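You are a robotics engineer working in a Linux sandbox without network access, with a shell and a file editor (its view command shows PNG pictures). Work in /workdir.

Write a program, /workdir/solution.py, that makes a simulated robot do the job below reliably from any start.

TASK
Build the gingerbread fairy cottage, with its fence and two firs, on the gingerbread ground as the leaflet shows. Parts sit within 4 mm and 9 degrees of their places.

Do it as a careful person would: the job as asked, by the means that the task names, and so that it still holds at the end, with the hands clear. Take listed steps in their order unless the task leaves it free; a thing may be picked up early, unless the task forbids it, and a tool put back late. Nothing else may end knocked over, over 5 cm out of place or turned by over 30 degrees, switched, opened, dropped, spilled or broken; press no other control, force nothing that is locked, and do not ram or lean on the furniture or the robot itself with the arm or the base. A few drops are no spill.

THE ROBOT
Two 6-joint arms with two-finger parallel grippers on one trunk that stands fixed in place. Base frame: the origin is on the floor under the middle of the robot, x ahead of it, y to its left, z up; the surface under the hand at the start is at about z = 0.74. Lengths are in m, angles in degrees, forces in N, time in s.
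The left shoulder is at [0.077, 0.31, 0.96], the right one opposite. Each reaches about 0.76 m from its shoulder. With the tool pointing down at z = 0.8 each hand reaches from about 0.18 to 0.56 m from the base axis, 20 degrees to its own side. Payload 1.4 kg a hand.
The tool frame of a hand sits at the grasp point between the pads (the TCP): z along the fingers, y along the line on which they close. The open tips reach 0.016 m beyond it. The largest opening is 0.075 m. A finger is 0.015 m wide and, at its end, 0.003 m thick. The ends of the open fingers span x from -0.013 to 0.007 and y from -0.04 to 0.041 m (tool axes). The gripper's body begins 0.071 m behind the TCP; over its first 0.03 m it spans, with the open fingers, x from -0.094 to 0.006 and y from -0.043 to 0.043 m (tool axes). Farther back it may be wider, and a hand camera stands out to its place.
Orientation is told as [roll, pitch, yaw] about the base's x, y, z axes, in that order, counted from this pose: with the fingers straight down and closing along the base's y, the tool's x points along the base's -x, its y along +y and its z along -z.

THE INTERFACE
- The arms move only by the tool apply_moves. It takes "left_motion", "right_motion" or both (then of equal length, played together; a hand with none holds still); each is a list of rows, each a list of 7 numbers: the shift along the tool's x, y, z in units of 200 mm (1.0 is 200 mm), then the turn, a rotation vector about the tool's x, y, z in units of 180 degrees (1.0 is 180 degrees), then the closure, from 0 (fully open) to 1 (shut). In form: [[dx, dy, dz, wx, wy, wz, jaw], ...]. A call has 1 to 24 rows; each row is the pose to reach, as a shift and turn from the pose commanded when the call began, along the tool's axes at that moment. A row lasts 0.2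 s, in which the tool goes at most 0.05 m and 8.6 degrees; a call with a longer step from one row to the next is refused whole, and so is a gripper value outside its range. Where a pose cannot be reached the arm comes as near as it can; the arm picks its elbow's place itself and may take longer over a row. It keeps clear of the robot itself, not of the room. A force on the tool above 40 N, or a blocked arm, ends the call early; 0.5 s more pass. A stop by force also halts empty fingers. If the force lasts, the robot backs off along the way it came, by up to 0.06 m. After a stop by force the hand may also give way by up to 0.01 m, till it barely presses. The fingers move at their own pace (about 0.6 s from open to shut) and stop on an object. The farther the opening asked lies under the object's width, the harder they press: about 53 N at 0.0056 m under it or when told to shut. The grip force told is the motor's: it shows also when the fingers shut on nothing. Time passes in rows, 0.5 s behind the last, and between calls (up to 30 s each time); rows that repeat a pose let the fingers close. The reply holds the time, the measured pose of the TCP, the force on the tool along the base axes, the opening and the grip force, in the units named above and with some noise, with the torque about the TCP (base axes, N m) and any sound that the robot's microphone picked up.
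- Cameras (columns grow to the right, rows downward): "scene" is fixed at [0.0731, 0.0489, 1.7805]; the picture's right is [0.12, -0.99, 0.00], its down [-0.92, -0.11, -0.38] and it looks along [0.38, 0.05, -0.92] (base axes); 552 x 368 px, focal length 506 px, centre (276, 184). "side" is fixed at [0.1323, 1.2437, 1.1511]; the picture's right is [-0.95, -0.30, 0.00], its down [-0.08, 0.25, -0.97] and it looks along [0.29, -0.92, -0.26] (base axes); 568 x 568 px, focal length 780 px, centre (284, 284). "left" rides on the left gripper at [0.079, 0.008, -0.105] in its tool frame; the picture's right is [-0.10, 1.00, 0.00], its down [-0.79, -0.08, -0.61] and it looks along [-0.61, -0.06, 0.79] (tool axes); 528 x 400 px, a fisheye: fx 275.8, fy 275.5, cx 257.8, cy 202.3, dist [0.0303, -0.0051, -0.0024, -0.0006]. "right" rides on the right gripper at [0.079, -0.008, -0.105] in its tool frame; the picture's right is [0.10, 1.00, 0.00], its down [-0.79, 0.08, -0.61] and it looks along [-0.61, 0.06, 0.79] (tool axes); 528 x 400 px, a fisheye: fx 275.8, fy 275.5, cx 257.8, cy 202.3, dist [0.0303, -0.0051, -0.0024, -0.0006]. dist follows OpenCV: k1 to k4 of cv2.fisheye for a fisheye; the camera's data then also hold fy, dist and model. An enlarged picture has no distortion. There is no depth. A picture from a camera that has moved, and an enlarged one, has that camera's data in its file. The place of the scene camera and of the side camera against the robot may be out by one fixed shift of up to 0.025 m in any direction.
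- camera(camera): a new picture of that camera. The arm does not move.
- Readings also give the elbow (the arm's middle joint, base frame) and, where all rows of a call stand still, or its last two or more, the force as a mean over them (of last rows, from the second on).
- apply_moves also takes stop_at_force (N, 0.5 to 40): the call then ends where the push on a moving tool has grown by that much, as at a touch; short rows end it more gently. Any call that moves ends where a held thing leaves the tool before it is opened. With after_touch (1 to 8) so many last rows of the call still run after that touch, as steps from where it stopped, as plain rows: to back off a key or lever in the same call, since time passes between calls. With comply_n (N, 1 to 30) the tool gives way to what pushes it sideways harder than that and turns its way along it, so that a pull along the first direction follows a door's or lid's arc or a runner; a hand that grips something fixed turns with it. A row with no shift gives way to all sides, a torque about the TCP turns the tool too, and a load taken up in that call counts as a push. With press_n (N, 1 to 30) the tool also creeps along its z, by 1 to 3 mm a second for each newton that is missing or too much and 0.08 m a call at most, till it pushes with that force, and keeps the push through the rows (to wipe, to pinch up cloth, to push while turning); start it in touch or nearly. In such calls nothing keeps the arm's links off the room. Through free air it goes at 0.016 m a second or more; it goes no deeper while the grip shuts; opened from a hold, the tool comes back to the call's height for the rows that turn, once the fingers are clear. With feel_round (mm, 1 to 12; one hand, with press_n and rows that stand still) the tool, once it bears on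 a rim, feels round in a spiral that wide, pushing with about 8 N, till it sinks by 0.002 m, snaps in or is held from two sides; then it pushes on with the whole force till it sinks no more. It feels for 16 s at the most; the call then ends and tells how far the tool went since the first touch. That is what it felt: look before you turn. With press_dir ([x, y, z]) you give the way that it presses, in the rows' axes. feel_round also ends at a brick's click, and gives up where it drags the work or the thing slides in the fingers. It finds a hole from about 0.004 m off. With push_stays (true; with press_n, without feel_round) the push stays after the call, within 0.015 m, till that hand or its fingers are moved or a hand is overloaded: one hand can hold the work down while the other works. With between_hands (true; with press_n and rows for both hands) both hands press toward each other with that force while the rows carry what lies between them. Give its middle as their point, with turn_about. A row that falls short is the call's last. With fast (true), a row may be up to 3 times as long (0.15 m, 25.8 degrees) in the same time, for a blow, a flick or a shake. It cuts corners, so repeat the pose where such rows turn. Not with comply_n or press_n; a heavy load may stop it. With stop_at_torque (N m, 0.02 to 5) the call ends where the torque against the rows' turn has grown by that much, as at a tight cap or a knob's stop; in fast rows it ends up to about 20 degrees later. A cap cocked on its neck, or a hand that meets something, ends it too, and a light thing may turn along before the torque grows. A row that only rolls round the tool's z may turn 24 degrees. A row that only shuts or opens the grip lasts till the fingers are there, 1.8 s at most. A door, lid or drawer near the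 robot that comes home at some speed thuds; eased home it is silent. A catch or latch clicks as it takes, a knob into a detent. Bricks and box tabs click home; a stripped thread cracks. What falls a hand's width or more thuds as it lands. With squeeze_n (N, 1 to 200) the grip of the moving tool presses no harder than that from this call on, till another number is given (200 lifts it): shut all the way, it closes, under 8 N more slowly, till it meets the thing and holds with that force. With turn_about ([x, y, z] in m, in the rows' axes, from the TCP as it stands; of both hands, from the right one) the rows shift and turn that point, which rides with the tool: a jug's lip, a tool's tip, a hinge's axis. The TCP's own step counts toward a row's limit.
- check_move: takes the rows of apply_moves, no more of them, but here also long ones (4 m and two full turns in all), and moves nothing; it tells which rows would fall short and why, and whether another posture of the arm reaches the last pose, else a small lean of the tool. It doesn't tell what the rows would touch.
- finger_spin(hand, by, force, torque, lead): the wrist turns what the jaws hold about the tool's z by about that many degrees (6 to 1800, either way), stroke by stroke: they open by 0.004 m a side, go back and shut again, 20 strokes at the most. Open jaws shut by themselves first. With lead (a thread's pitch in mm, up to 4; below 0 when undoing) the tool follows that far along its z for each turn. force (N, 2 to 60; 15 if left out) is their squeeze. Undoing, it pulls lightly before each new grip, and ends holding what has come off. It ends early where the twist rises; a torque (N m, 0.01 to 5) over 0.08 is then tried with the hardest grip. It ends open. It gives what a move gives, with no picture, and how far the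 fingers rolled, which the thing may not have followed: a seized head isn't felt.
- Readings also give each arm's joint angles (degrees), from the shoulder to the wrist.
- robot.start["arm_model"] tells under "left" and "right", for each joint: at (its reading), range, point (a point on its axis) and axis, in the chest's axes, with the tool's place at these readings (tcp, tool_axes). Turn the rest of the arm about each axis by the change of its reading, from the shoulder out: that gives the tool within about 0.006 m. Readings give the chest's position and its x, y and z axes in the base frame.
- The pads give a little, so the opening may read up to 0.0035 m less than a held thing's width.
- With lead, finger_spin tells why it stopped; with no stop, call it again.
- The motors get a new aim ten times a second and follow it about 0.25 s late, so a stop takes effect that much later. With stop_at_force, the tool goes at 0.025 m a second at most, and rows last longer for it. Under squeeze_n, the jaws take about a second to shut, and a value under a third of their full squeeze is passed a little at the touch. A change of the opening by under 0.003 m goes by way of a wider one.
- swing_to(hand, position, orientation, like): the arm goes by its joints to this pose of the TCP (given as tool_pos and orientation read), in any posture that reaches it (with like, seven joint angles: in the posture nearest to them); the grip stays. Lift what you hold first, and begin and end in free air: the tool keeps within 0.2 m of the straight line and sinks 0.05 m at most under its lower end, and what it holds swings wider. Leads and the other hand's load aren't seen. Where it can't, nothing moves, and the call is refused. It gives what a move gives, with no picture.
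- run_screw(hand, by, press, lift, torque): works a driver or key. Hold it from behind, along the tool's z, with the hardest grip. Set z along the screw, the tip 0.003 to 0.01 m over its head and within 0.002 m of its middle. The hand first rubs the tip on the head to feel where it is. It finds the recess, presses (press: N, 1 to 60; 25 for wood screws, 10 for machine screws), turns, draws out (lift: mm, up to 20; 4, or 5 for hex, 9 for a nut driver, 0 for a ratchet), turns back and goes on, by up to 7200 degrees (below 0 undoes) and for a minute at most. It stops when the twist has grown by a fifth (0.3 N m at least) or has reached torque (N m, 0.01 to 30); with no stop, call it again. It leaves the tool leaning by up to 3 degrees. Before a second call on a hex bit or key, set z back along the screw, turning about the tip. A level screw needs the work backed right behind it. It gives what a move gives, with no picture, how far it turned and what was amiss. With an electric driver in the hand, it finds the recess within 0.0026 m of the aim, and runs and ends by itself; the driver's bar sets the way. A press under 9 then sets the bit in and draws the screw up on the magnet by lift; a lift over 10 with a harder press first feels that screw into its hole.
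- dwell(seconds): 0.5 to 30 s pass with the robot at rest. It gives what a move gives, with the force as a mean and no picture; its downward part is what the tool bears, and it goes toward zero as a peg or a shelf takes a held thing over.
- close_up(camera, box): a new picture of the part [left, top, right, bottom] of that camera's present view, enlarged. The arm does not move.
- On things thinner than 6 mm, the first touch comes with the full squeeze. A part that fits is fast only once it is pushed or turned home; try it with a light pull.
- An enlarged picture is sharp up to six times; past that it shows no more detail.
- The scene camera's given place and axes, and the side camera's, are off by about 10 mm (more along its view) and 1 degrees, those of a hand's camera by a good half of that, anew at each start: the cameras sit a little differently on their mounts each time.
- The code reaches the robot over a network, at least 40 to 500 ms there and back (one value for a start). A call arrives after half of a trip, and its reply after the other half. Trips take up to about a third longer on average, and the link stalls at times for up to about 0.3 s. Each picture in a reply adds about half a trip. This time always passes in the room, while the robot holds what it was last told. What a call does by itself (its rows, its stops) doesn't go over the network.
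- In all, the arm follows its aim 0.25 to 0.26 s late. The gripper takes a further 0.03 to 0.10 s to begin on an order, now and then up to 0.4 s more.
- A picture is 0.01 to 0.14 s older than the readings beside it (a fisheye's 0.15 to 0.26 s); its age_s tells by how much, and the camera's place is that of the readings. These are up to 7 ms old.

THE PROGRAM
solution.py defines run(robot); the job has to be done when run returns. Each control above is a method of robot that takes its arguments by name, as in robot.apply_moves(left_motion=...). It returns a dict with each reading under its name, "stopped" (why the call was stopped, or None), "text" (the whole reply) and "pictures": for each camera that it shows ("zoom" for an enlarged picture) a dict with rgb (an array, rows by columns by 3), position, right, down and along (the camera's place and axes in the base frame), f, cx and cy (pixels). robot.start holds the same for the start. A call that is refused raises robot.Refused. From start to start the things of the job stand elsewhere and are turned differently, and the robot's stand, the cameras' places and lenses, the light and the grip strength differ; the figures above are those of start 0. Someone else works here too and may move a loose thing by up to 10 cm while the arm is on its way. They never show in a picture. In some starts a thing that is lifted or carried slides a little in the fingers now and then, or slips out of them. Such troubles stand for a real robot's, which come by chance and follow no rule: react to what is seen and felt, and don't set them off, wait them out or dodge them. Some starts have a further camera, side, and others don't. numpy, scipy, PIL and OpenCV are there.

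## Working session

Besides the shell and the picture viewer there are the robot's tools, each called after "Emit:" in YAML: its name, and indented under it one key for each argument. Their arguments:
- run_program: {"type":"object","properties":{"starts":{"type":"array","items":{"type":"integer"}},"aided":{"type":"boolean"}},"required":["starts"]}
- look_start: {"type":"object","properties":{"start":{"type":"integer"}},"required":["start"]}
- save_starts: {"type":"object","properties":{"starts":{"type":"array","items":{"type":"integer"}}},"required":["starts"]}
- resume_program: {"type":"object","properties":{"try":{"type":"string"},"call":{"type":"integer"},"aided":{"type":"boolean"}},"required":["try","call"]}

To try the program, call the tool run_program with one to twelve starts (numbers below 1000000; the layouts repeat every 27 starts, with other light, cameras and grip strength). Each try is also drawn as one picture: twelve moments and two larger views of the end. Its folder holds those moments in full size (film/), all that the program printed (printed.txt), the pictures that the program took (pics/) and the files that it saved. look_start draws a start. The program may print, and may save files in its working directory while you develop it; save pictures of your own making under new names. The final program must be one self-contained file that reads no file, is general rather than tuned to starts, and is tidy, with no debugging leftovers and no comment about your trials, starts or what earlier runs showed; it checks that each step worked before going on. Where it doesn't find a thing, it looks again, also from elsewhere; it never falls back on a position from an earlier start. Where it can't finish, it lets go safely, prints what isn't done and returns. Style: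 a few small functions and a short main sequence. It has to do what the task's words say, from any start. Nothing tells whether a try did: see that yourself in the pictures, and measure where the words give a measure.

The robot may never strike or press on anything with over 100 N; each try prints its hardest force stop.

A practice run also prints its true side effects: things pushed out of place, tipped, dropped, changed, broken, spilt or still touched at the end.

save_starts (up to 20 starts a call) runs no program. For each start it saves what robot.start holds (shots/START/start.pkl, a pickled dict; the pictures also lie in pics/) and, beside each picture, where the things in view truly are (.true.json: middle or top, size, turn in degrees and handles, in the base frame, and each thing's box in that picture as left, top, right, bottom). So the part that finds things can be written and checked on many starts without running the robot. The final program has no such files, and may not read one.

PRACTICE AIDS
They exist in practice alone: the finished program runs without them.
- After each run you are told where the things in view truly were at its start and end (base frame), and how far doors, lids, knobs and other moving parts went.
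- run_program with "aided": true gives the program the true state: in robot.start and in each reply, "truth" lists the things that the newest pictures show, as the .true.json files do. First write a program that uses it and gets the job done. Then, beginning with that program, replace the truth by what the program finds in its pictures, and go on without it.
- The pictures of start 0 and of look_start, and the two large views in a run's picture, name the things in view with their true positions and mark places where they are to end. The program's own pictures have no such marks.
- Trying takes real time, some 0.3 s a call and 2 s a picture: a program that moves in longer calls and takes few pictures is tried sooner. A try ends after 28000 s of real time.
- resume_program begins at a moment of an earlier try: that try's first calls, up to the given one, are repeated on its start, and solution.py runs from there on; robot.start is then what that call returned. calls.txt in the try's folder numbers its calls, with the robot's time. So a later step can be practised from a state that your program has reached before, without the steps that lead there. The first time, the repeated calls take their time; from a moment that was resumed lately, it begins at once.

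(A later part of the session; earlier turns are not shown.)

```bash
cd /workdir; ls; ls runs | tail -30; wc src/*.py
```

```text
build.sh
dev
lg
ls_truth.py
main.py
mk.sh
mont.py
pics
runs
shots
solution.py
src
start0
v
026_start4
026_start6
026_start8
027_start13
027_start35
027_start38
027_start6
028_start6
029_start27
029_start29
029_start30
029_start31
029_start34
029_start35
029_start37
029_start40
030_start35
031_start35
032_start35
033_start35
034_start35
035_start35
036_start27
036_start29
036_start30
036_start33
036_start34
036_start35
036_start36
036_start37
    92    398   2811 src/10_geometry.py
   144    949   6872 src/20_shapes.py
    44    566   3770 src/25_parts.py
   232   1786  13396 src/30_vision.py
   228   1410  11147 src/40_arm.py
   187   1163   9119 src/50_room.py
   117    797   6356 src/60_look.py
   217   1455  10987 src/65_find.py
   205   1645  11189 src/70_grips.py
   513   3289  25607 src/80_work.py
  1979  13458 101254 total
```

```bash
cd /workdir; cat src/80_work.py
```

```text
# ---------------------------------------------------------------- handling the parts

def let_go(room, arm, grip):
    """Opens the fingers a little for the part to settle between them, then as far as there is room, and draws them back."""
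    arm.load = None
    arm.play([arm.q])
    away = arm.T @ pose(grip.out * (grip.back + 3))
    obstacles = np.r_[room.things(), room.limbs(room.other(arm))]
    roomy = [wide for wide in (15, 19, 28, 38, 50) if keeps_off(hand(wide), np.array([arm.T, away]), obstacles).min() > wide / 8]
    arm.jaws(max(arm.opening, min(grip.width + 4.5, WIDEST)), rows=4)
    if not grip.by_horn:
        arm.jaws(max([grip.opening] + roomy))
    arm.slide(away, pace=0.25, rest=1)


def approach(room, arm, grip, part, views, within=np.eye(4)):
    """Brings the open hand to a part, looks once more and puts the fingers round it. Gives the tool's pose on the part."""
    expected = part.T @ within @ grip.T
    arm.opening = grip.opening
    room.travel(arm, arm.solve(part.T @ within @ grip.away), rest=1)
    if not measure(room, [part], views + [snap(room, arm, part.centre, part.shape.radius + 15)]):
        raise Trouble(f"the {part.shape.name} is no longer where it was")
    goal, trim = part.T @ within @ grip.T, np.zeros(6)
    if norm(gap(expected, goal) * (1, 1, 1, 1.5, 1.5, 1.5)) > 18:
        raise Trouble(f"the {part.shape.name} has moved")
    arm.slide(goal @ pose(grip.out * grip.back))
    try:
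        near = goal @ pose(grip.out * 27 * grip.by_horn)
        arm.slide(near @ pose(grip.out * 12), pace=0.25)
        for _ in range(3):
            passed, miss = arm.stroke(near @ pose(grip.out * 10), near, 1.5, trim)
            if passed > -1.5 and norm(np.cross(gap(near, arm.T)[:3], grip.out)) < 2:
                break
            trim += 0.8 * miss
        if grip.by_horn and passed > -3.5:
            passed, _ = arm.stroke(near, goal, 1, trim)
        if passed < -3.5 - grip.by_neck:
            raise Trouble(f"something is in the way of the fingers at the {part.shape.name}")
    except Trouble:
        arm.slide(goal @ pose(grip.out * grip.back), pace=0.25)
        raise
    return grip.T @ nudge(gap(goal, arm.T) * (1, 0, 1, 0, 1, 0))


def grasp(room, hold, part, views):
    arm, grip = hold.arm, hold.grip
    held = approach(room, arm, grip, part, views)
    part.squash = np.maximum(part.squash, np.eye(3)[np.abs(held[:3, 1]).argmax()] * max(1.8 / grip.width, 0.04))
    if not arm.clasp(*((12.5, 2) if part.shape is ROLL else (grip.width, 7))):
        let_go(room, arm, grip)
        raise Trouble(f"the fingers missed the {part.shape.name}")
    arm.load, arm.grasp, part.built = part, held, False


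def pick(room, hold, part, views):
    arm, rise = hold.arm, headroom(room, part)
    room.park(room.other(arm))
    grasp(room, hold, part, views)
    arm.slide(shift(z=rise) @ arm.tool(arm.aim), pace=0.25)


def meeting(room, giver, hold):
    """A posture of the giver in which the other arm can take the part over, and its weight does not twist the grip."""
    part, taker = giver.load, hold.arm
    turns = pose(turn=Rotation.random(30000, RANDOM.integers(1000)).as_rotvec(degrees=True))
    turns[::3] = spin(Z, RANDOM.uniform(0, 360, 10000)) @ UPRIGHT
    middles = RANDOM.uniform((260, -120, 860), (500, 160, 1020), (30000, 3))
    poses = pose(middles) @ turns @ pose(-part.shape.middle)
    q = np.array([[arm.solve(poses @ grip.T), arm.solve(poses @ grip.away)] for arm, grip in ((giver, giver.grip), (taker, hold.grip))])
    tool = poses @ giver.grasp
    lever = np.cross(middles - tool[:, :3, 3], tool[:, :3, 1])[:, 2]
    cost = strain(q).max(1).sum(0) + rows_between(giver.q, q[0, 0]) / 20 + rows_between(taker.q, q[1, 0]) / 40 + abs(lever) / 20
    obstacles = room.things(but=[part])
    for k in np.argsort(cost)[:40]:
        between = norm(giver.balls(q[0, 0, k])[:, None] - taker.balls(q[1, 0, k])).min()
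        space = min(room.clearance(giver, q[0, :, k], obstacles).min(), room.clearance(taker, q[1, :, k], obstacles).min())
        if cost[k] < 100 and between > 120 and space > 25:
            return q[0, 0, k]
    raise Trouble("the hands find no place to meet")


def hand_over(room, giver, hold):
    part, taker = giver.load, hold.arm
    room.park(taker)
    room.travel(giver, meeting(room, giver, hold), rest=1)
    views = [snap(room, giver, part.centre, part.shape.radius + 15)]
    if not examine(room, taker, [part], views, least=2):
        raise Trouble(f"the {part.shape.name} cannot be made out in the hand")
    if not takeover(giver.grip, hold, least=1):
        raise Trouble(f"the {part.shape.name} has shifted in the hand")
    grasp(room, hold, part, views)
    let_go(room, giver, giver.grip)


def resting_poses(room, shape, count):
    """Random poses of a part over the table, more or less flat, at no particular height."""
    lying = UPRIGHT @ spin(Z, RANDOM.uniform(0, 360, count)) if shape is ROLL else spin(X, RANDOM.choice((0, 180 * (shape is not ROOF)), count))
    tilts = RANDOM.normal(size=(count, 3)) * RANDOM.choice((0, 15, 45), (count, 1))
    spots = pose(lifted(RANDOM.uniform(*room.table, (count, 2)), 0), tilts)
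    return spots @ spin(Z, RANDOM.uniform(0, 360, count)) @ lying @ pose(-shape.middle)


def set_down(room, arm, pull=0 * Z):
    """Lays what a hand holds on the table, clear of all things and of a pull on the ground, if possible handy for its place."""
    part = arm.load
    poses, outline = resting_poses(room, part.shape, 20000), thin(part.shape.cloud, 80)
    points = put(poses, outline)
    lawns = put(pose(np.outer((0, 0.5, 1), pull)) @ room.ground.T, GROUND.cloud).reshape(-1, 3)
    taken = np.r_[points_on(room.known(but=[part])), room.racks, lawns]
    space, to_board = (KDTree(np.r_[things[:, :2], [(0, 0)]]).query(points[..., :2])[0].min(1) for things in (taken, room.boards))
    poses[:, 2, 3] += TABLE + 3 + 8 * (to_board < 10) - points[..., 2].min(1)
    q = arm.solve(np.stack([poses @ arm.grasp, poses @ arm.grip.away, shift(z=50) @ poses @ arm.grasp], 1))
    cost = strain(q).max(1) + np.ptp(points[..., 2], axis=1) / 4 + rows_between(arm.q, q[:, 0]) / 10 + 15 * (to_board < 30)
    cost += 2 * np.maximum(40 - space, 0) + 3 * np.maximum(box_distance(points[..., :2], *room.table).max(1), 0) + 100 * (space < 20)
    onward = thin(landings(room, part, grips(part.shape)), 16)
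    flat = poses if part.shape is not ROLL else poses @ spin(Z, np.degrees(np.arctan2(-poses[:, 2, 0], poses[:, 2, 1])))
    awkward = [strain(hold.arm.solve(np.array([flat, shift(z=40) @ flat]) @ hold.grip.T)).max(0) for hold in onward]
    cost -= 6 * np.log1p(np.sum(np.reshape(awkward, (-1, len(cost))) < 1, 0))
    obstacles = room.things(but=[part])
    for k in np.argsort(cost)[:np.sum(cost < 80)]:
        if room.clearance(arm, q[k], obstacles, hand(arm.grip.opening)).min() > 3:
            room.travel(arm, q[k, 2])
            arm.slide(poses[k] @ arm.grasp, pace=0.25, rest=1)
            return let_go(room, arm, arm.grip)
    raise Trouble(f"no free spot for the {part.shape.name}")


# ---------------------------------------------------------------- bringing things within reach

def tow(room, riders, ways, pull, views):
    """Pulls things over the table, with a finger that is put in or behind the first of them.

    The soft joints are told more and more until they follow, so that the finger keeps its height and does not tip out.
    """
    hold = cheapest(holds(room, riders[0], riders[0].T, pull, ways), riders[0])
    arm = hold.arm
    room.park(room.other(arm))
    approach(room, arm, hold.grip, riders[0], views)
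    start, trim = arm.T, arm.aim - arm.q
    try:
        for along in np.arange(8, norm(pull) + 48, 12).clip(max=norm(pull)):
            goal = arm.solve(pose(along * unit(pull)) @ start)
            arm.play([np.clip(goal + trim, *LIMITS.T)] * 2)
            trim = np.clip(trim + 0.5 * (goal - arm.q), -12, 12)
            if (arm.T - start)[:3, 3] @ unit(pull) > norm(pull) - 4:
                break
    finally:
        for part in riders:
            room.found(part, pose((arm.T - start)[:3, 3] * (1, 1, 0)) @ part.T)
        arm.play([arm.q] * 2)
        arm.slide(arm.T @ shift(z=-hold.grip.back), pace=0.25)


def draw_rack_near(room, part):
    """Pulls the rack in which a part stands a little nearer, by the foremost plate in it."""
    racked = [other for other in room.known() if other.T[2, 1] > 0.95 and other.shape is not ROLL and not other.built]
    riders = sorted((other for other in racked if norm(other.centre - part.centre) < 180), key=lambda other: other.centre[0])
    if part not in riders or part.centre[0] < 500:
        raise Trouble(f"no hand can bring the {part.shape.name} to its place")
    views, normal = locate(room, riders[0]), riders[0].T[:3, 2] * (1, 1, 0)
    tow(room, riders, [grip for grip in grips(riders[0].shape) if grip.width == 7], -60 * np.sign(normal[0]) * normal, views)
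    presumed = riders[0].T
    locate(room, riders[0])
    for other in riders[1:]:
        other.T = pose((riders[0].T - presumed)[:3, 3] * (1, 1, 0)) @ other.T
    room.racks = np.r_[room.racks, points_on(riders)]


def hooks(way):
    """Grips on the ground with one finger in a slot and the other in the air, to pull it along the way (its own axes)."""
    found = []
    for x, y, *halves in RINGS:
        slot, half = shift(x, y) @ spin(Z, 90 * np.argmax(halves)), max(halves) - 17
        lengthwise = way @ slot[:3, 0]
        for spot in np.linspace(-half, half, 5) if abs(lengthwise) < 0.45 else [half * np.sign(lengthwise)]:
            pin = slot @ shift(spot)
            cost = abs(np.cross(pin[:3, 3], way)[2]) / 15 - pin[:3, 3] @ way / 40
            for flip, side, lean in grid((0, 180), (1, -1), (-15, 0, 15)):
                T = pin @ spin(Z, flip) @ spin(Y, lean) @ DOWN @ spin(X, 9 * side) @ shift(0, -side * 39, -7)
                found.append(Grip(GROUND, T, WIDEST, cost + abs(lean) / 15 - 3 * T[:3, 2] @ way))
    return found


def berth(room, pull, points):
    """How far the points keep from the ground while it is shifted."""
    local = put(inv(pose(np.outer(np.linspace(0.1, 1, 10), pull)) @ room.ground.T), points)
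    return box_distance(local[..., :2], (-160, -110), (160, 110)).min(initial=100)


def in_way(room, pull):
    loose = [part for part in room.parts if part.shape in (ROOF, ROLL) and part.on_table]
    return [part for part in loose if pull.any() and berth(room, pull, points_on([part])) < 10]


def rehearse(room, grounds):
    """How hard the job would be with the ground at each of the poses: the fewer holds will do for a part, the harder."""
    trial, costs, built = copy.copy(room), np.zeros(len(grounds)), np.zeros((0, 4))
    trial.leaflet = room.leaflet[:0]
    for k, part in enumerate(room.parts):
        if not part.built:
            trial.parts = room.parts[k:]
            starts = {(hold.arm, hold.grip) for hold in pickups(trial, part)}
            free = [(twin, [grip for grip in grips(part.shape) if keeps_off(hand(grip.opening), twin @ [grip.T, grip.away], built).min() > 2])
                    for twin in twins(part.shape, part.place)]
            trial.parts = []
            for n, ground in enumerate(grounds):
                goals = [hold for twin, ways in free for hold in holds(trial, part, ground @ twin, (part.entry + HOVER) * Z, ways)]
                costs[n] += 50 * (not goals) + 20 * np.exp(-len(goals) / 4) + 6 * np.exp(-sum((goal.arm, goal.grip) in starts for goal in goals) / 2)
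        built = np.r_[built, lifted(put(part.place, part.shape.cloud), 0)]
    return costs


def doable(room, pull):
    """Whether each plate can be brought to its place, once the ground is shifted."""
    trial = copy.copy(room)
    trial.ground, *trial.parts = map(copy.copy, (room.ground, *room.parts))
    trial.found(trial.ground, pose(pull) @ room.ground.T)
    for part in trial.parts:
        if not part.built and part.shape not in (ROOF, ROLL) and not plan(trial, part) and perch(trial, part) is None:
            return False
        part.T, part.built = trial.ground.T @ part.place, True
    return True


def best_pull(room):
    """The shift of the ground that makes the job easiest, as far as table, racks and boards allow; none if it gains little."""
    x, y = room.ground.T[:2, 3]
    brink = room.boards[:, 0].min(initial=room.table[0][0] + 35) + 35  # any nearer, and the ground might tip off the table
    pulls = grid(np.arange(max(335, brink), 470, 25) - x, np.arange(-160, 161, 20), (0,))
    least = [min(wanted, berth(room, 0 * Z, points) - 2) for wanted, points in ((22, room.racks), (6, room.boards))]
    pulls = [pull for pull in pulls if norm(pull) > 25 and -20 < y + pull[1] < 160 and
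             berth(room, pull, room.racks) > least[0] and berth(room, pull - 20 * unit(pull), room.boards) > least[1]]
    pulls = np.array([0 * Z] + thin(pulls, 30))
    effort = [3 * pull.any() + norm(pull) / 100 + 1.5 * len(in_way(room, pull)) + max(brink + 60 - x - pull[0], 0) / 5 for pull in pulls]
    best = pulls[np.argsort(rehearse(room, pose(pulls) @ room.ground.T) + effort)[:5]]
    return next((pull for pull in best if doable(room, pull)), best[0])


def draw_ground(room, pull):
    """Shifts the ground, after laying aside what is in its way."""
    for part in in_way(room, pull):
        views = locate(room, part)
        pick(room, cheapest(pickups(room, part), part), part, views)
        set_down(room, room.holder(part), pull)
    start, views = room.ground.centre, locate_ground(room)
    if norm(room.ground.centre - start) > 15:
        raise Trouble("the ground has moved")
    tow(room, [room.ground], hooks(unit(pull) @ room.ground.T[:3, :3]), pull, views)


def bring_near(room):
    """Pulls the racks and the ground nearer, where the hands could not reach all over them."""
    for attempt in range(6):
        try:
            for arm in room.arms:
                if arm.load:
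                    set_down(room, arm)
            if attempt:
                locate_ground(room)
            for part in room.parts:
                if part.shape not in (ROOF, ROLL) and not part.built and not pickups(room, part):
                    draw_rack_near(room, part)
            pull = best_pull(room)
            if not pull.any():
                return
            draw_ground(room, pull)
        except Trouble as trouble:
            print(f"{trouble}; trying again")


# ---------------------------------------------------------------- putting the parts in

def twin_of(room, part, T):
    """Of a part's place and its twin, the one that is nearer to the pose T."""
    return min(twins(part.shape, part.place), key=lambda twin: norm(gap(room.ground.T @ twin, T)[3:]))


def offset(room, part, point):
    """How a point of the part lies off its place, and how the part is turned, in the place's axes."""
    off = gap(room.ground.T @ twin_of(room, part, part.T) @ pose(point), part.T @ pose(point))
    off[5] *= part.shape is not ROLL
    return off


def seated(room, part):
    """Whether a part sits well within the limits. A tab cannot be far out along its slot, nor a plate too deep in it,
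    and the roll finds the ridge's groove by itself.
    """
    off = offset(room, part, part.shape.middle)
    if part.shape not in (ROOF, ROLL):
        off[:2] *= 0.5 if part.place[2, 3] < 0 else 1, 1 if off[1] > 0 else 0.5
    elif part.shape is ROLL:
        off[:2] *= (1, 0.3) if room.holder(part) else 0.5
    return norm(off[:3]) < 3 and norm(off[3:]) < 5


def leaning(room, part):
    """Whether a plate has its foot down in its slot, however it leans."""
    off = offset(room, part, (0, 6, 0))
    return part.shape not in (ROOF, ROLL) and norm(off[:3] * (0.5, 1, 0.7)) < 3.5 and norm(off[4:]) < 5 and abs(off[3]) < 30


def corner_first(part, mouth, end, lift):
    """Poses that put a tab into the mouth of its slot with one corner, draw that to the slot's end and lower the other one."""
    foot = part.shape.prisms[0].loops[0]
    half = foot[foot[:, 1] == 0, 0].max()
    return np.array([mouth @ shift(end * (half + along), -down) @ spin(Z, -end * np.degrees(share * lift / (2 * half))) @ shift(-end * half)
                     for along, down, share in ((-2, 0, 1), (3, 3.5, 1), (4, 3.5, 1), (4, 4.5, 0.6), (3, 5.5, 0.2))])


def start_in(room, arm, part, goal, aside, trim):
    """Dabs a plate lightly at the mouth of its slot, a tab with one corner first, and tells if it went in."""
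    mouth, obstacles = shift(z=part.entry) @ goal @ shift(z=aside), room.things(but=[part])

    def merit(way):
        poses = corner_first(part, mouth, *way)
        q = arm.solve(np.r_[shift(z=10) @ poses[:1], poses] @ arm.grasp)
        space = min(room.clearance(arm, q, obstacles, arm.hand).min(), keeps_off(part.shape, poses[:1], obstacles)[0])
        return min(ease(q).min(), 6) + 2 * min(space, 4) + way[1] + way[0] * arm.grasp[0, 3] / 20

    first, *steps = corner_first(part, mouth, *max(grid((1, -1), (5.5, 4, 2.5)), key=merit)) if part.place[2, 3] < 0 else [mouth]
    arm.slide(shift(z=10) @ first @ arm.grasp)
    _, miss = arm.stroke(shift(z=9) @ first @ arm.grasp, first @ arm.grasp, 3.5 if steps else 4, trim)
    trim += 0.6 * miss
    if steps:
        arm.play(arm.solve(np.array(steps) @ arm.grasp) + trim)
    return (mouth - part.T)[2, 3] > 2.5


def push_home(arm, part, goal, trim):
    """Lowers a plate in stages, with a little circling that grows where it sticks. Tells if it got down."""
    height, sway = part.entry - 5, 1.2
    while sway < 5:
        heights = np.linspace(height, max(height - 14, -4), 9)[1:]
        turn = np.arange(8) * np.pi / 2.5
        circling = np.c_[np.cos(turn), np.sin(turn), np.zeros(8)] * sway * np.linspace(1.5, 0, 8)[:, None].clip(0, 1)
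        arm.play(arm.solve(goal @ pose(circling[:, [0, 2, 1]] + np.outer(heights, Y)) @ arm.grasp) + trim)
        over = (part.T - goal)[2, 3]
        if heights[-1] == -4 and over < 2:
            return True
        height, sway = (height, sway + 1.8) if over > heights[-1] + 5.9 else (heights[-1], sway)
    return False


def lay_on(arm, part, goal, trim):
    """Lowers a roof into its hooks, or the roll to just over the ridge, where the fingers would meet the roofs."""
    end = shift(z=3 * (part.shape is ROLL)) @ goal @ arm.grasp
    arm.slide(shift(z=part.entry) @ end)
    for _ in range(4):
        passed, miss = arm.stroke(shift(z=part.entry - 1) @ end, end, 2, trim)
        if norm((arm.T - end)[:2, 3]) < 1.5:
            break
        trim += 0.6 * miss
    return passed > -2.5


def watch(room, arm, part, wanted=lambda: True):
    """Measures a part and the ground with both cameras."""
    views = [snap(room, each, *scene(room, part)) for each in (room.other(arm), arm)]
    return examine(room, room.other(arm), [part, room.ground], views, 2, wanted)


def insert(room, arm, part, place):
    """Puts the held part into a place, which is told in the ground's frame, while the other hand watches."""
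    observer, trim = room.other(arm), np.zeros(6)
    room.park(observer)
    hover = shift(z=part.entry + HOVER) @ room.ground.T @ place @ arm.grasp
    room.travel(arm, arm.solve(hover))
    arm.bound = np.array([hover, room.ground.T @ place @ arm.grasp, room.ground.T @ place @ arm.grip.away])
    try:
        vantage(room, observer, [part, room.ground], *scene(room, part), [(arm.T @ arm.mount)[:3, 3]])
        for aside in 0, 0, 0.8, -0.8, 0, 1.5, -1.5:
            if not watch(room, arm, part):
                raise Trouble(f"the {part.shape.name} cannot be made out over its place")
            goal = room.ground.T @ place
            try:
                if part.shape in (ROOF, ROLL):
                    down = lay_on(arm, part, goal, trim)
                else:
                    down = start_in(room, arm, part, goal, aside, trim) and push_home(arm, part, goal, trim)
                if down:
                    watch(room, arm, part, lambda: seated(room, part))
                if down and seated(room, part):
                    let_go(room, arm, arm.grip)
                    return watch(room, arm, part, lambda: seated(room, part))
            finally:
                if arm.load:
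                    arm.slide(shift(z=(hover - arm.tool(arm.aim))[2, 3]) @ arm.tool(arm.aim), pace=0.25, rest=2)
    finally:
        arm.bound = arm.bound[:0]
    raise Trouble(f"the {part.shape.name} does not go in")


def straighten(room, part, views):
    """Sets a leaning plate upright, with fingers that close round it but do not grip it."""
    place = twin_of(room, part, part.T)
    ways = [Grip(part.shape, grip.T, width, grip.cost + 30 / width - grip.T[1, 3] / 15)
            for grip in grips(part.shape) if grip.width == 7 for width in (20, 38, 60)]
    hold = cheapest(holds(room, Part(part.shape), room.ground.T @ place, 0 * Z, ways), part)
    room.park(room.other(hold.arm))
    approach(room, hold.arm, hold.grip, room.ground, views, within=place)
    for opening in np.linspace(hold.grip.opening, 9.5, 4)[1:]:
        hold.arm.jaws(opening, rows=2)
    part.T = room.ground.T @ place
    let_go(room, hold.arm, Grip(part.shape, hold.grip.T, 7))


def stop_over(room, part, spare):
    """Stands a part in a spare place for a while."""
    place, part.place = part.place, spare
    try:
        build(room, part, attempts=3)
    finally:
        part.place, part.built = place, False


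def carry_in(room, part, views, whim):
    """Takes a part up, hands it over as need be and puts it in, or else makes that possible. Tells if it sits."""
    hold = plan(room, part, whim)
    spare = perch(room, part) if hold is None or hold.cost > 16 else None
    if spare is not None:
        return stop_over(room, part, spare)
    if hold is None:
        if part.shape in (ROOF, ROLL) and not room.holder(part) and landings(room, part, grips(part.shape)):
            pick(room, cheapest(pickups(room, part), part), part, views)
        return set_down(room, room.holder(part)) if room.holder(part) else bring_near(room)
    if not room.holder(part):
        pick(room, hold, part, views)
    while isinstance(hold.then, Hold):
        hand_over(room, hold.arm, hold.then)
        hold = hold.then
    return insert(room, hold.arm, part, twin_of(room, part, hold.then))


def build(room, part, attempts=10):
    """Brings a part into its place from wherever it is, and tries again where a step does not work."""
    for attempt in range(attempts):
        try:
            if attempt:
                locate_ground(room)
            held = room.holder(part)
            views = [] if held else locate(room, part)
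            if not held and not seated(room, part) and leaning(room, part):
                straighten(room, part, views)
            elif not held and seated(room, part) or carry_in(room, part, views, whim=min(attempt, 3)):
                part.built = True
                return
        except Trouble as trouble:
            print(f"{trouble}; trying again")
    raise Trouble(f"the {part.shape.name} could not be put in")


# ---------------------------------------------------------------- the job

def secure(room, parts):
    """Checks parts that are built in and mends them. One that cannot be mended but is still in stays as it is."""
    for part in parts:
        try:
            build(room, part, attempts=4)
        except Trouble:
            if not part.built:
                raise
            print(f"The {part.shape.name} may not sit well.")


def allot(room):
    """Gives each part its place. Of like parts the nearest goes first, to the place that is farthest from its arm."""
    for shape in dict.fromkeys(part.shape for part in room.parts):
        like = [part for part in room.parts if part.shape is shape]
        shoulder = (60, 300 * room.free_arm(like[0].centre[1]).side)
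        places = sorted((item[1:] for step in LEAFLET for item in step if item[0] is shape),
                        key=lambda item: -norm((room.ground.T @ item[0])[:2, 3] - shoulder))
        for part, T, (place, entry) in zip(like, sorted((part.T for part in like), key=lambda T: T[0, 3]), places):
            part.T, part.place, part.entry = T, place, entry


def touches(part, other):
    return part.shape.distance(put(inv(part.place) @ other.place, other.shape.cloud)).min() < 3


def uppermost(room):
    """The parts that are built in and can still be set right: not the walls, and none that another one but a wall rests on."""
    built = [part for part in room.parts if part.built and part.shape is not WALL]
    return [part for k, part in enumerate(built) if not any(touches(later, part) for later in built[k + 1:])]


def assemble(room):
    """Builds the parts in, in the leaflet's order. Those that a part will rest on are checked before it, and all at the end."""
    for part in room.parts:
        if not part.built:
            secure(room, [other for other in uppermost(room) if touches(part, other)])
            build(room, part)
    secure(room, uppermost(room))


def run(robot):
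    room = Room(robot)
    try:
        for arm in room.arms:
            arm.anchor()
            room.park(arm)
        learn_arms(room, glimpse(robot))
        survey(room)
        allot(room)
        bring_near(room)
        assemble(room)
    except Trouble as trouble:
        print(f"Stopped because {trouble}. Not built in:", ", ".join(part.shape.name for part in room.parts if not part.built))
    for arm in room.arms:
        with contextlib.suppress(Trouble):
            if arm.load:
                set_down(room, arm)
            room.park(arm)
```

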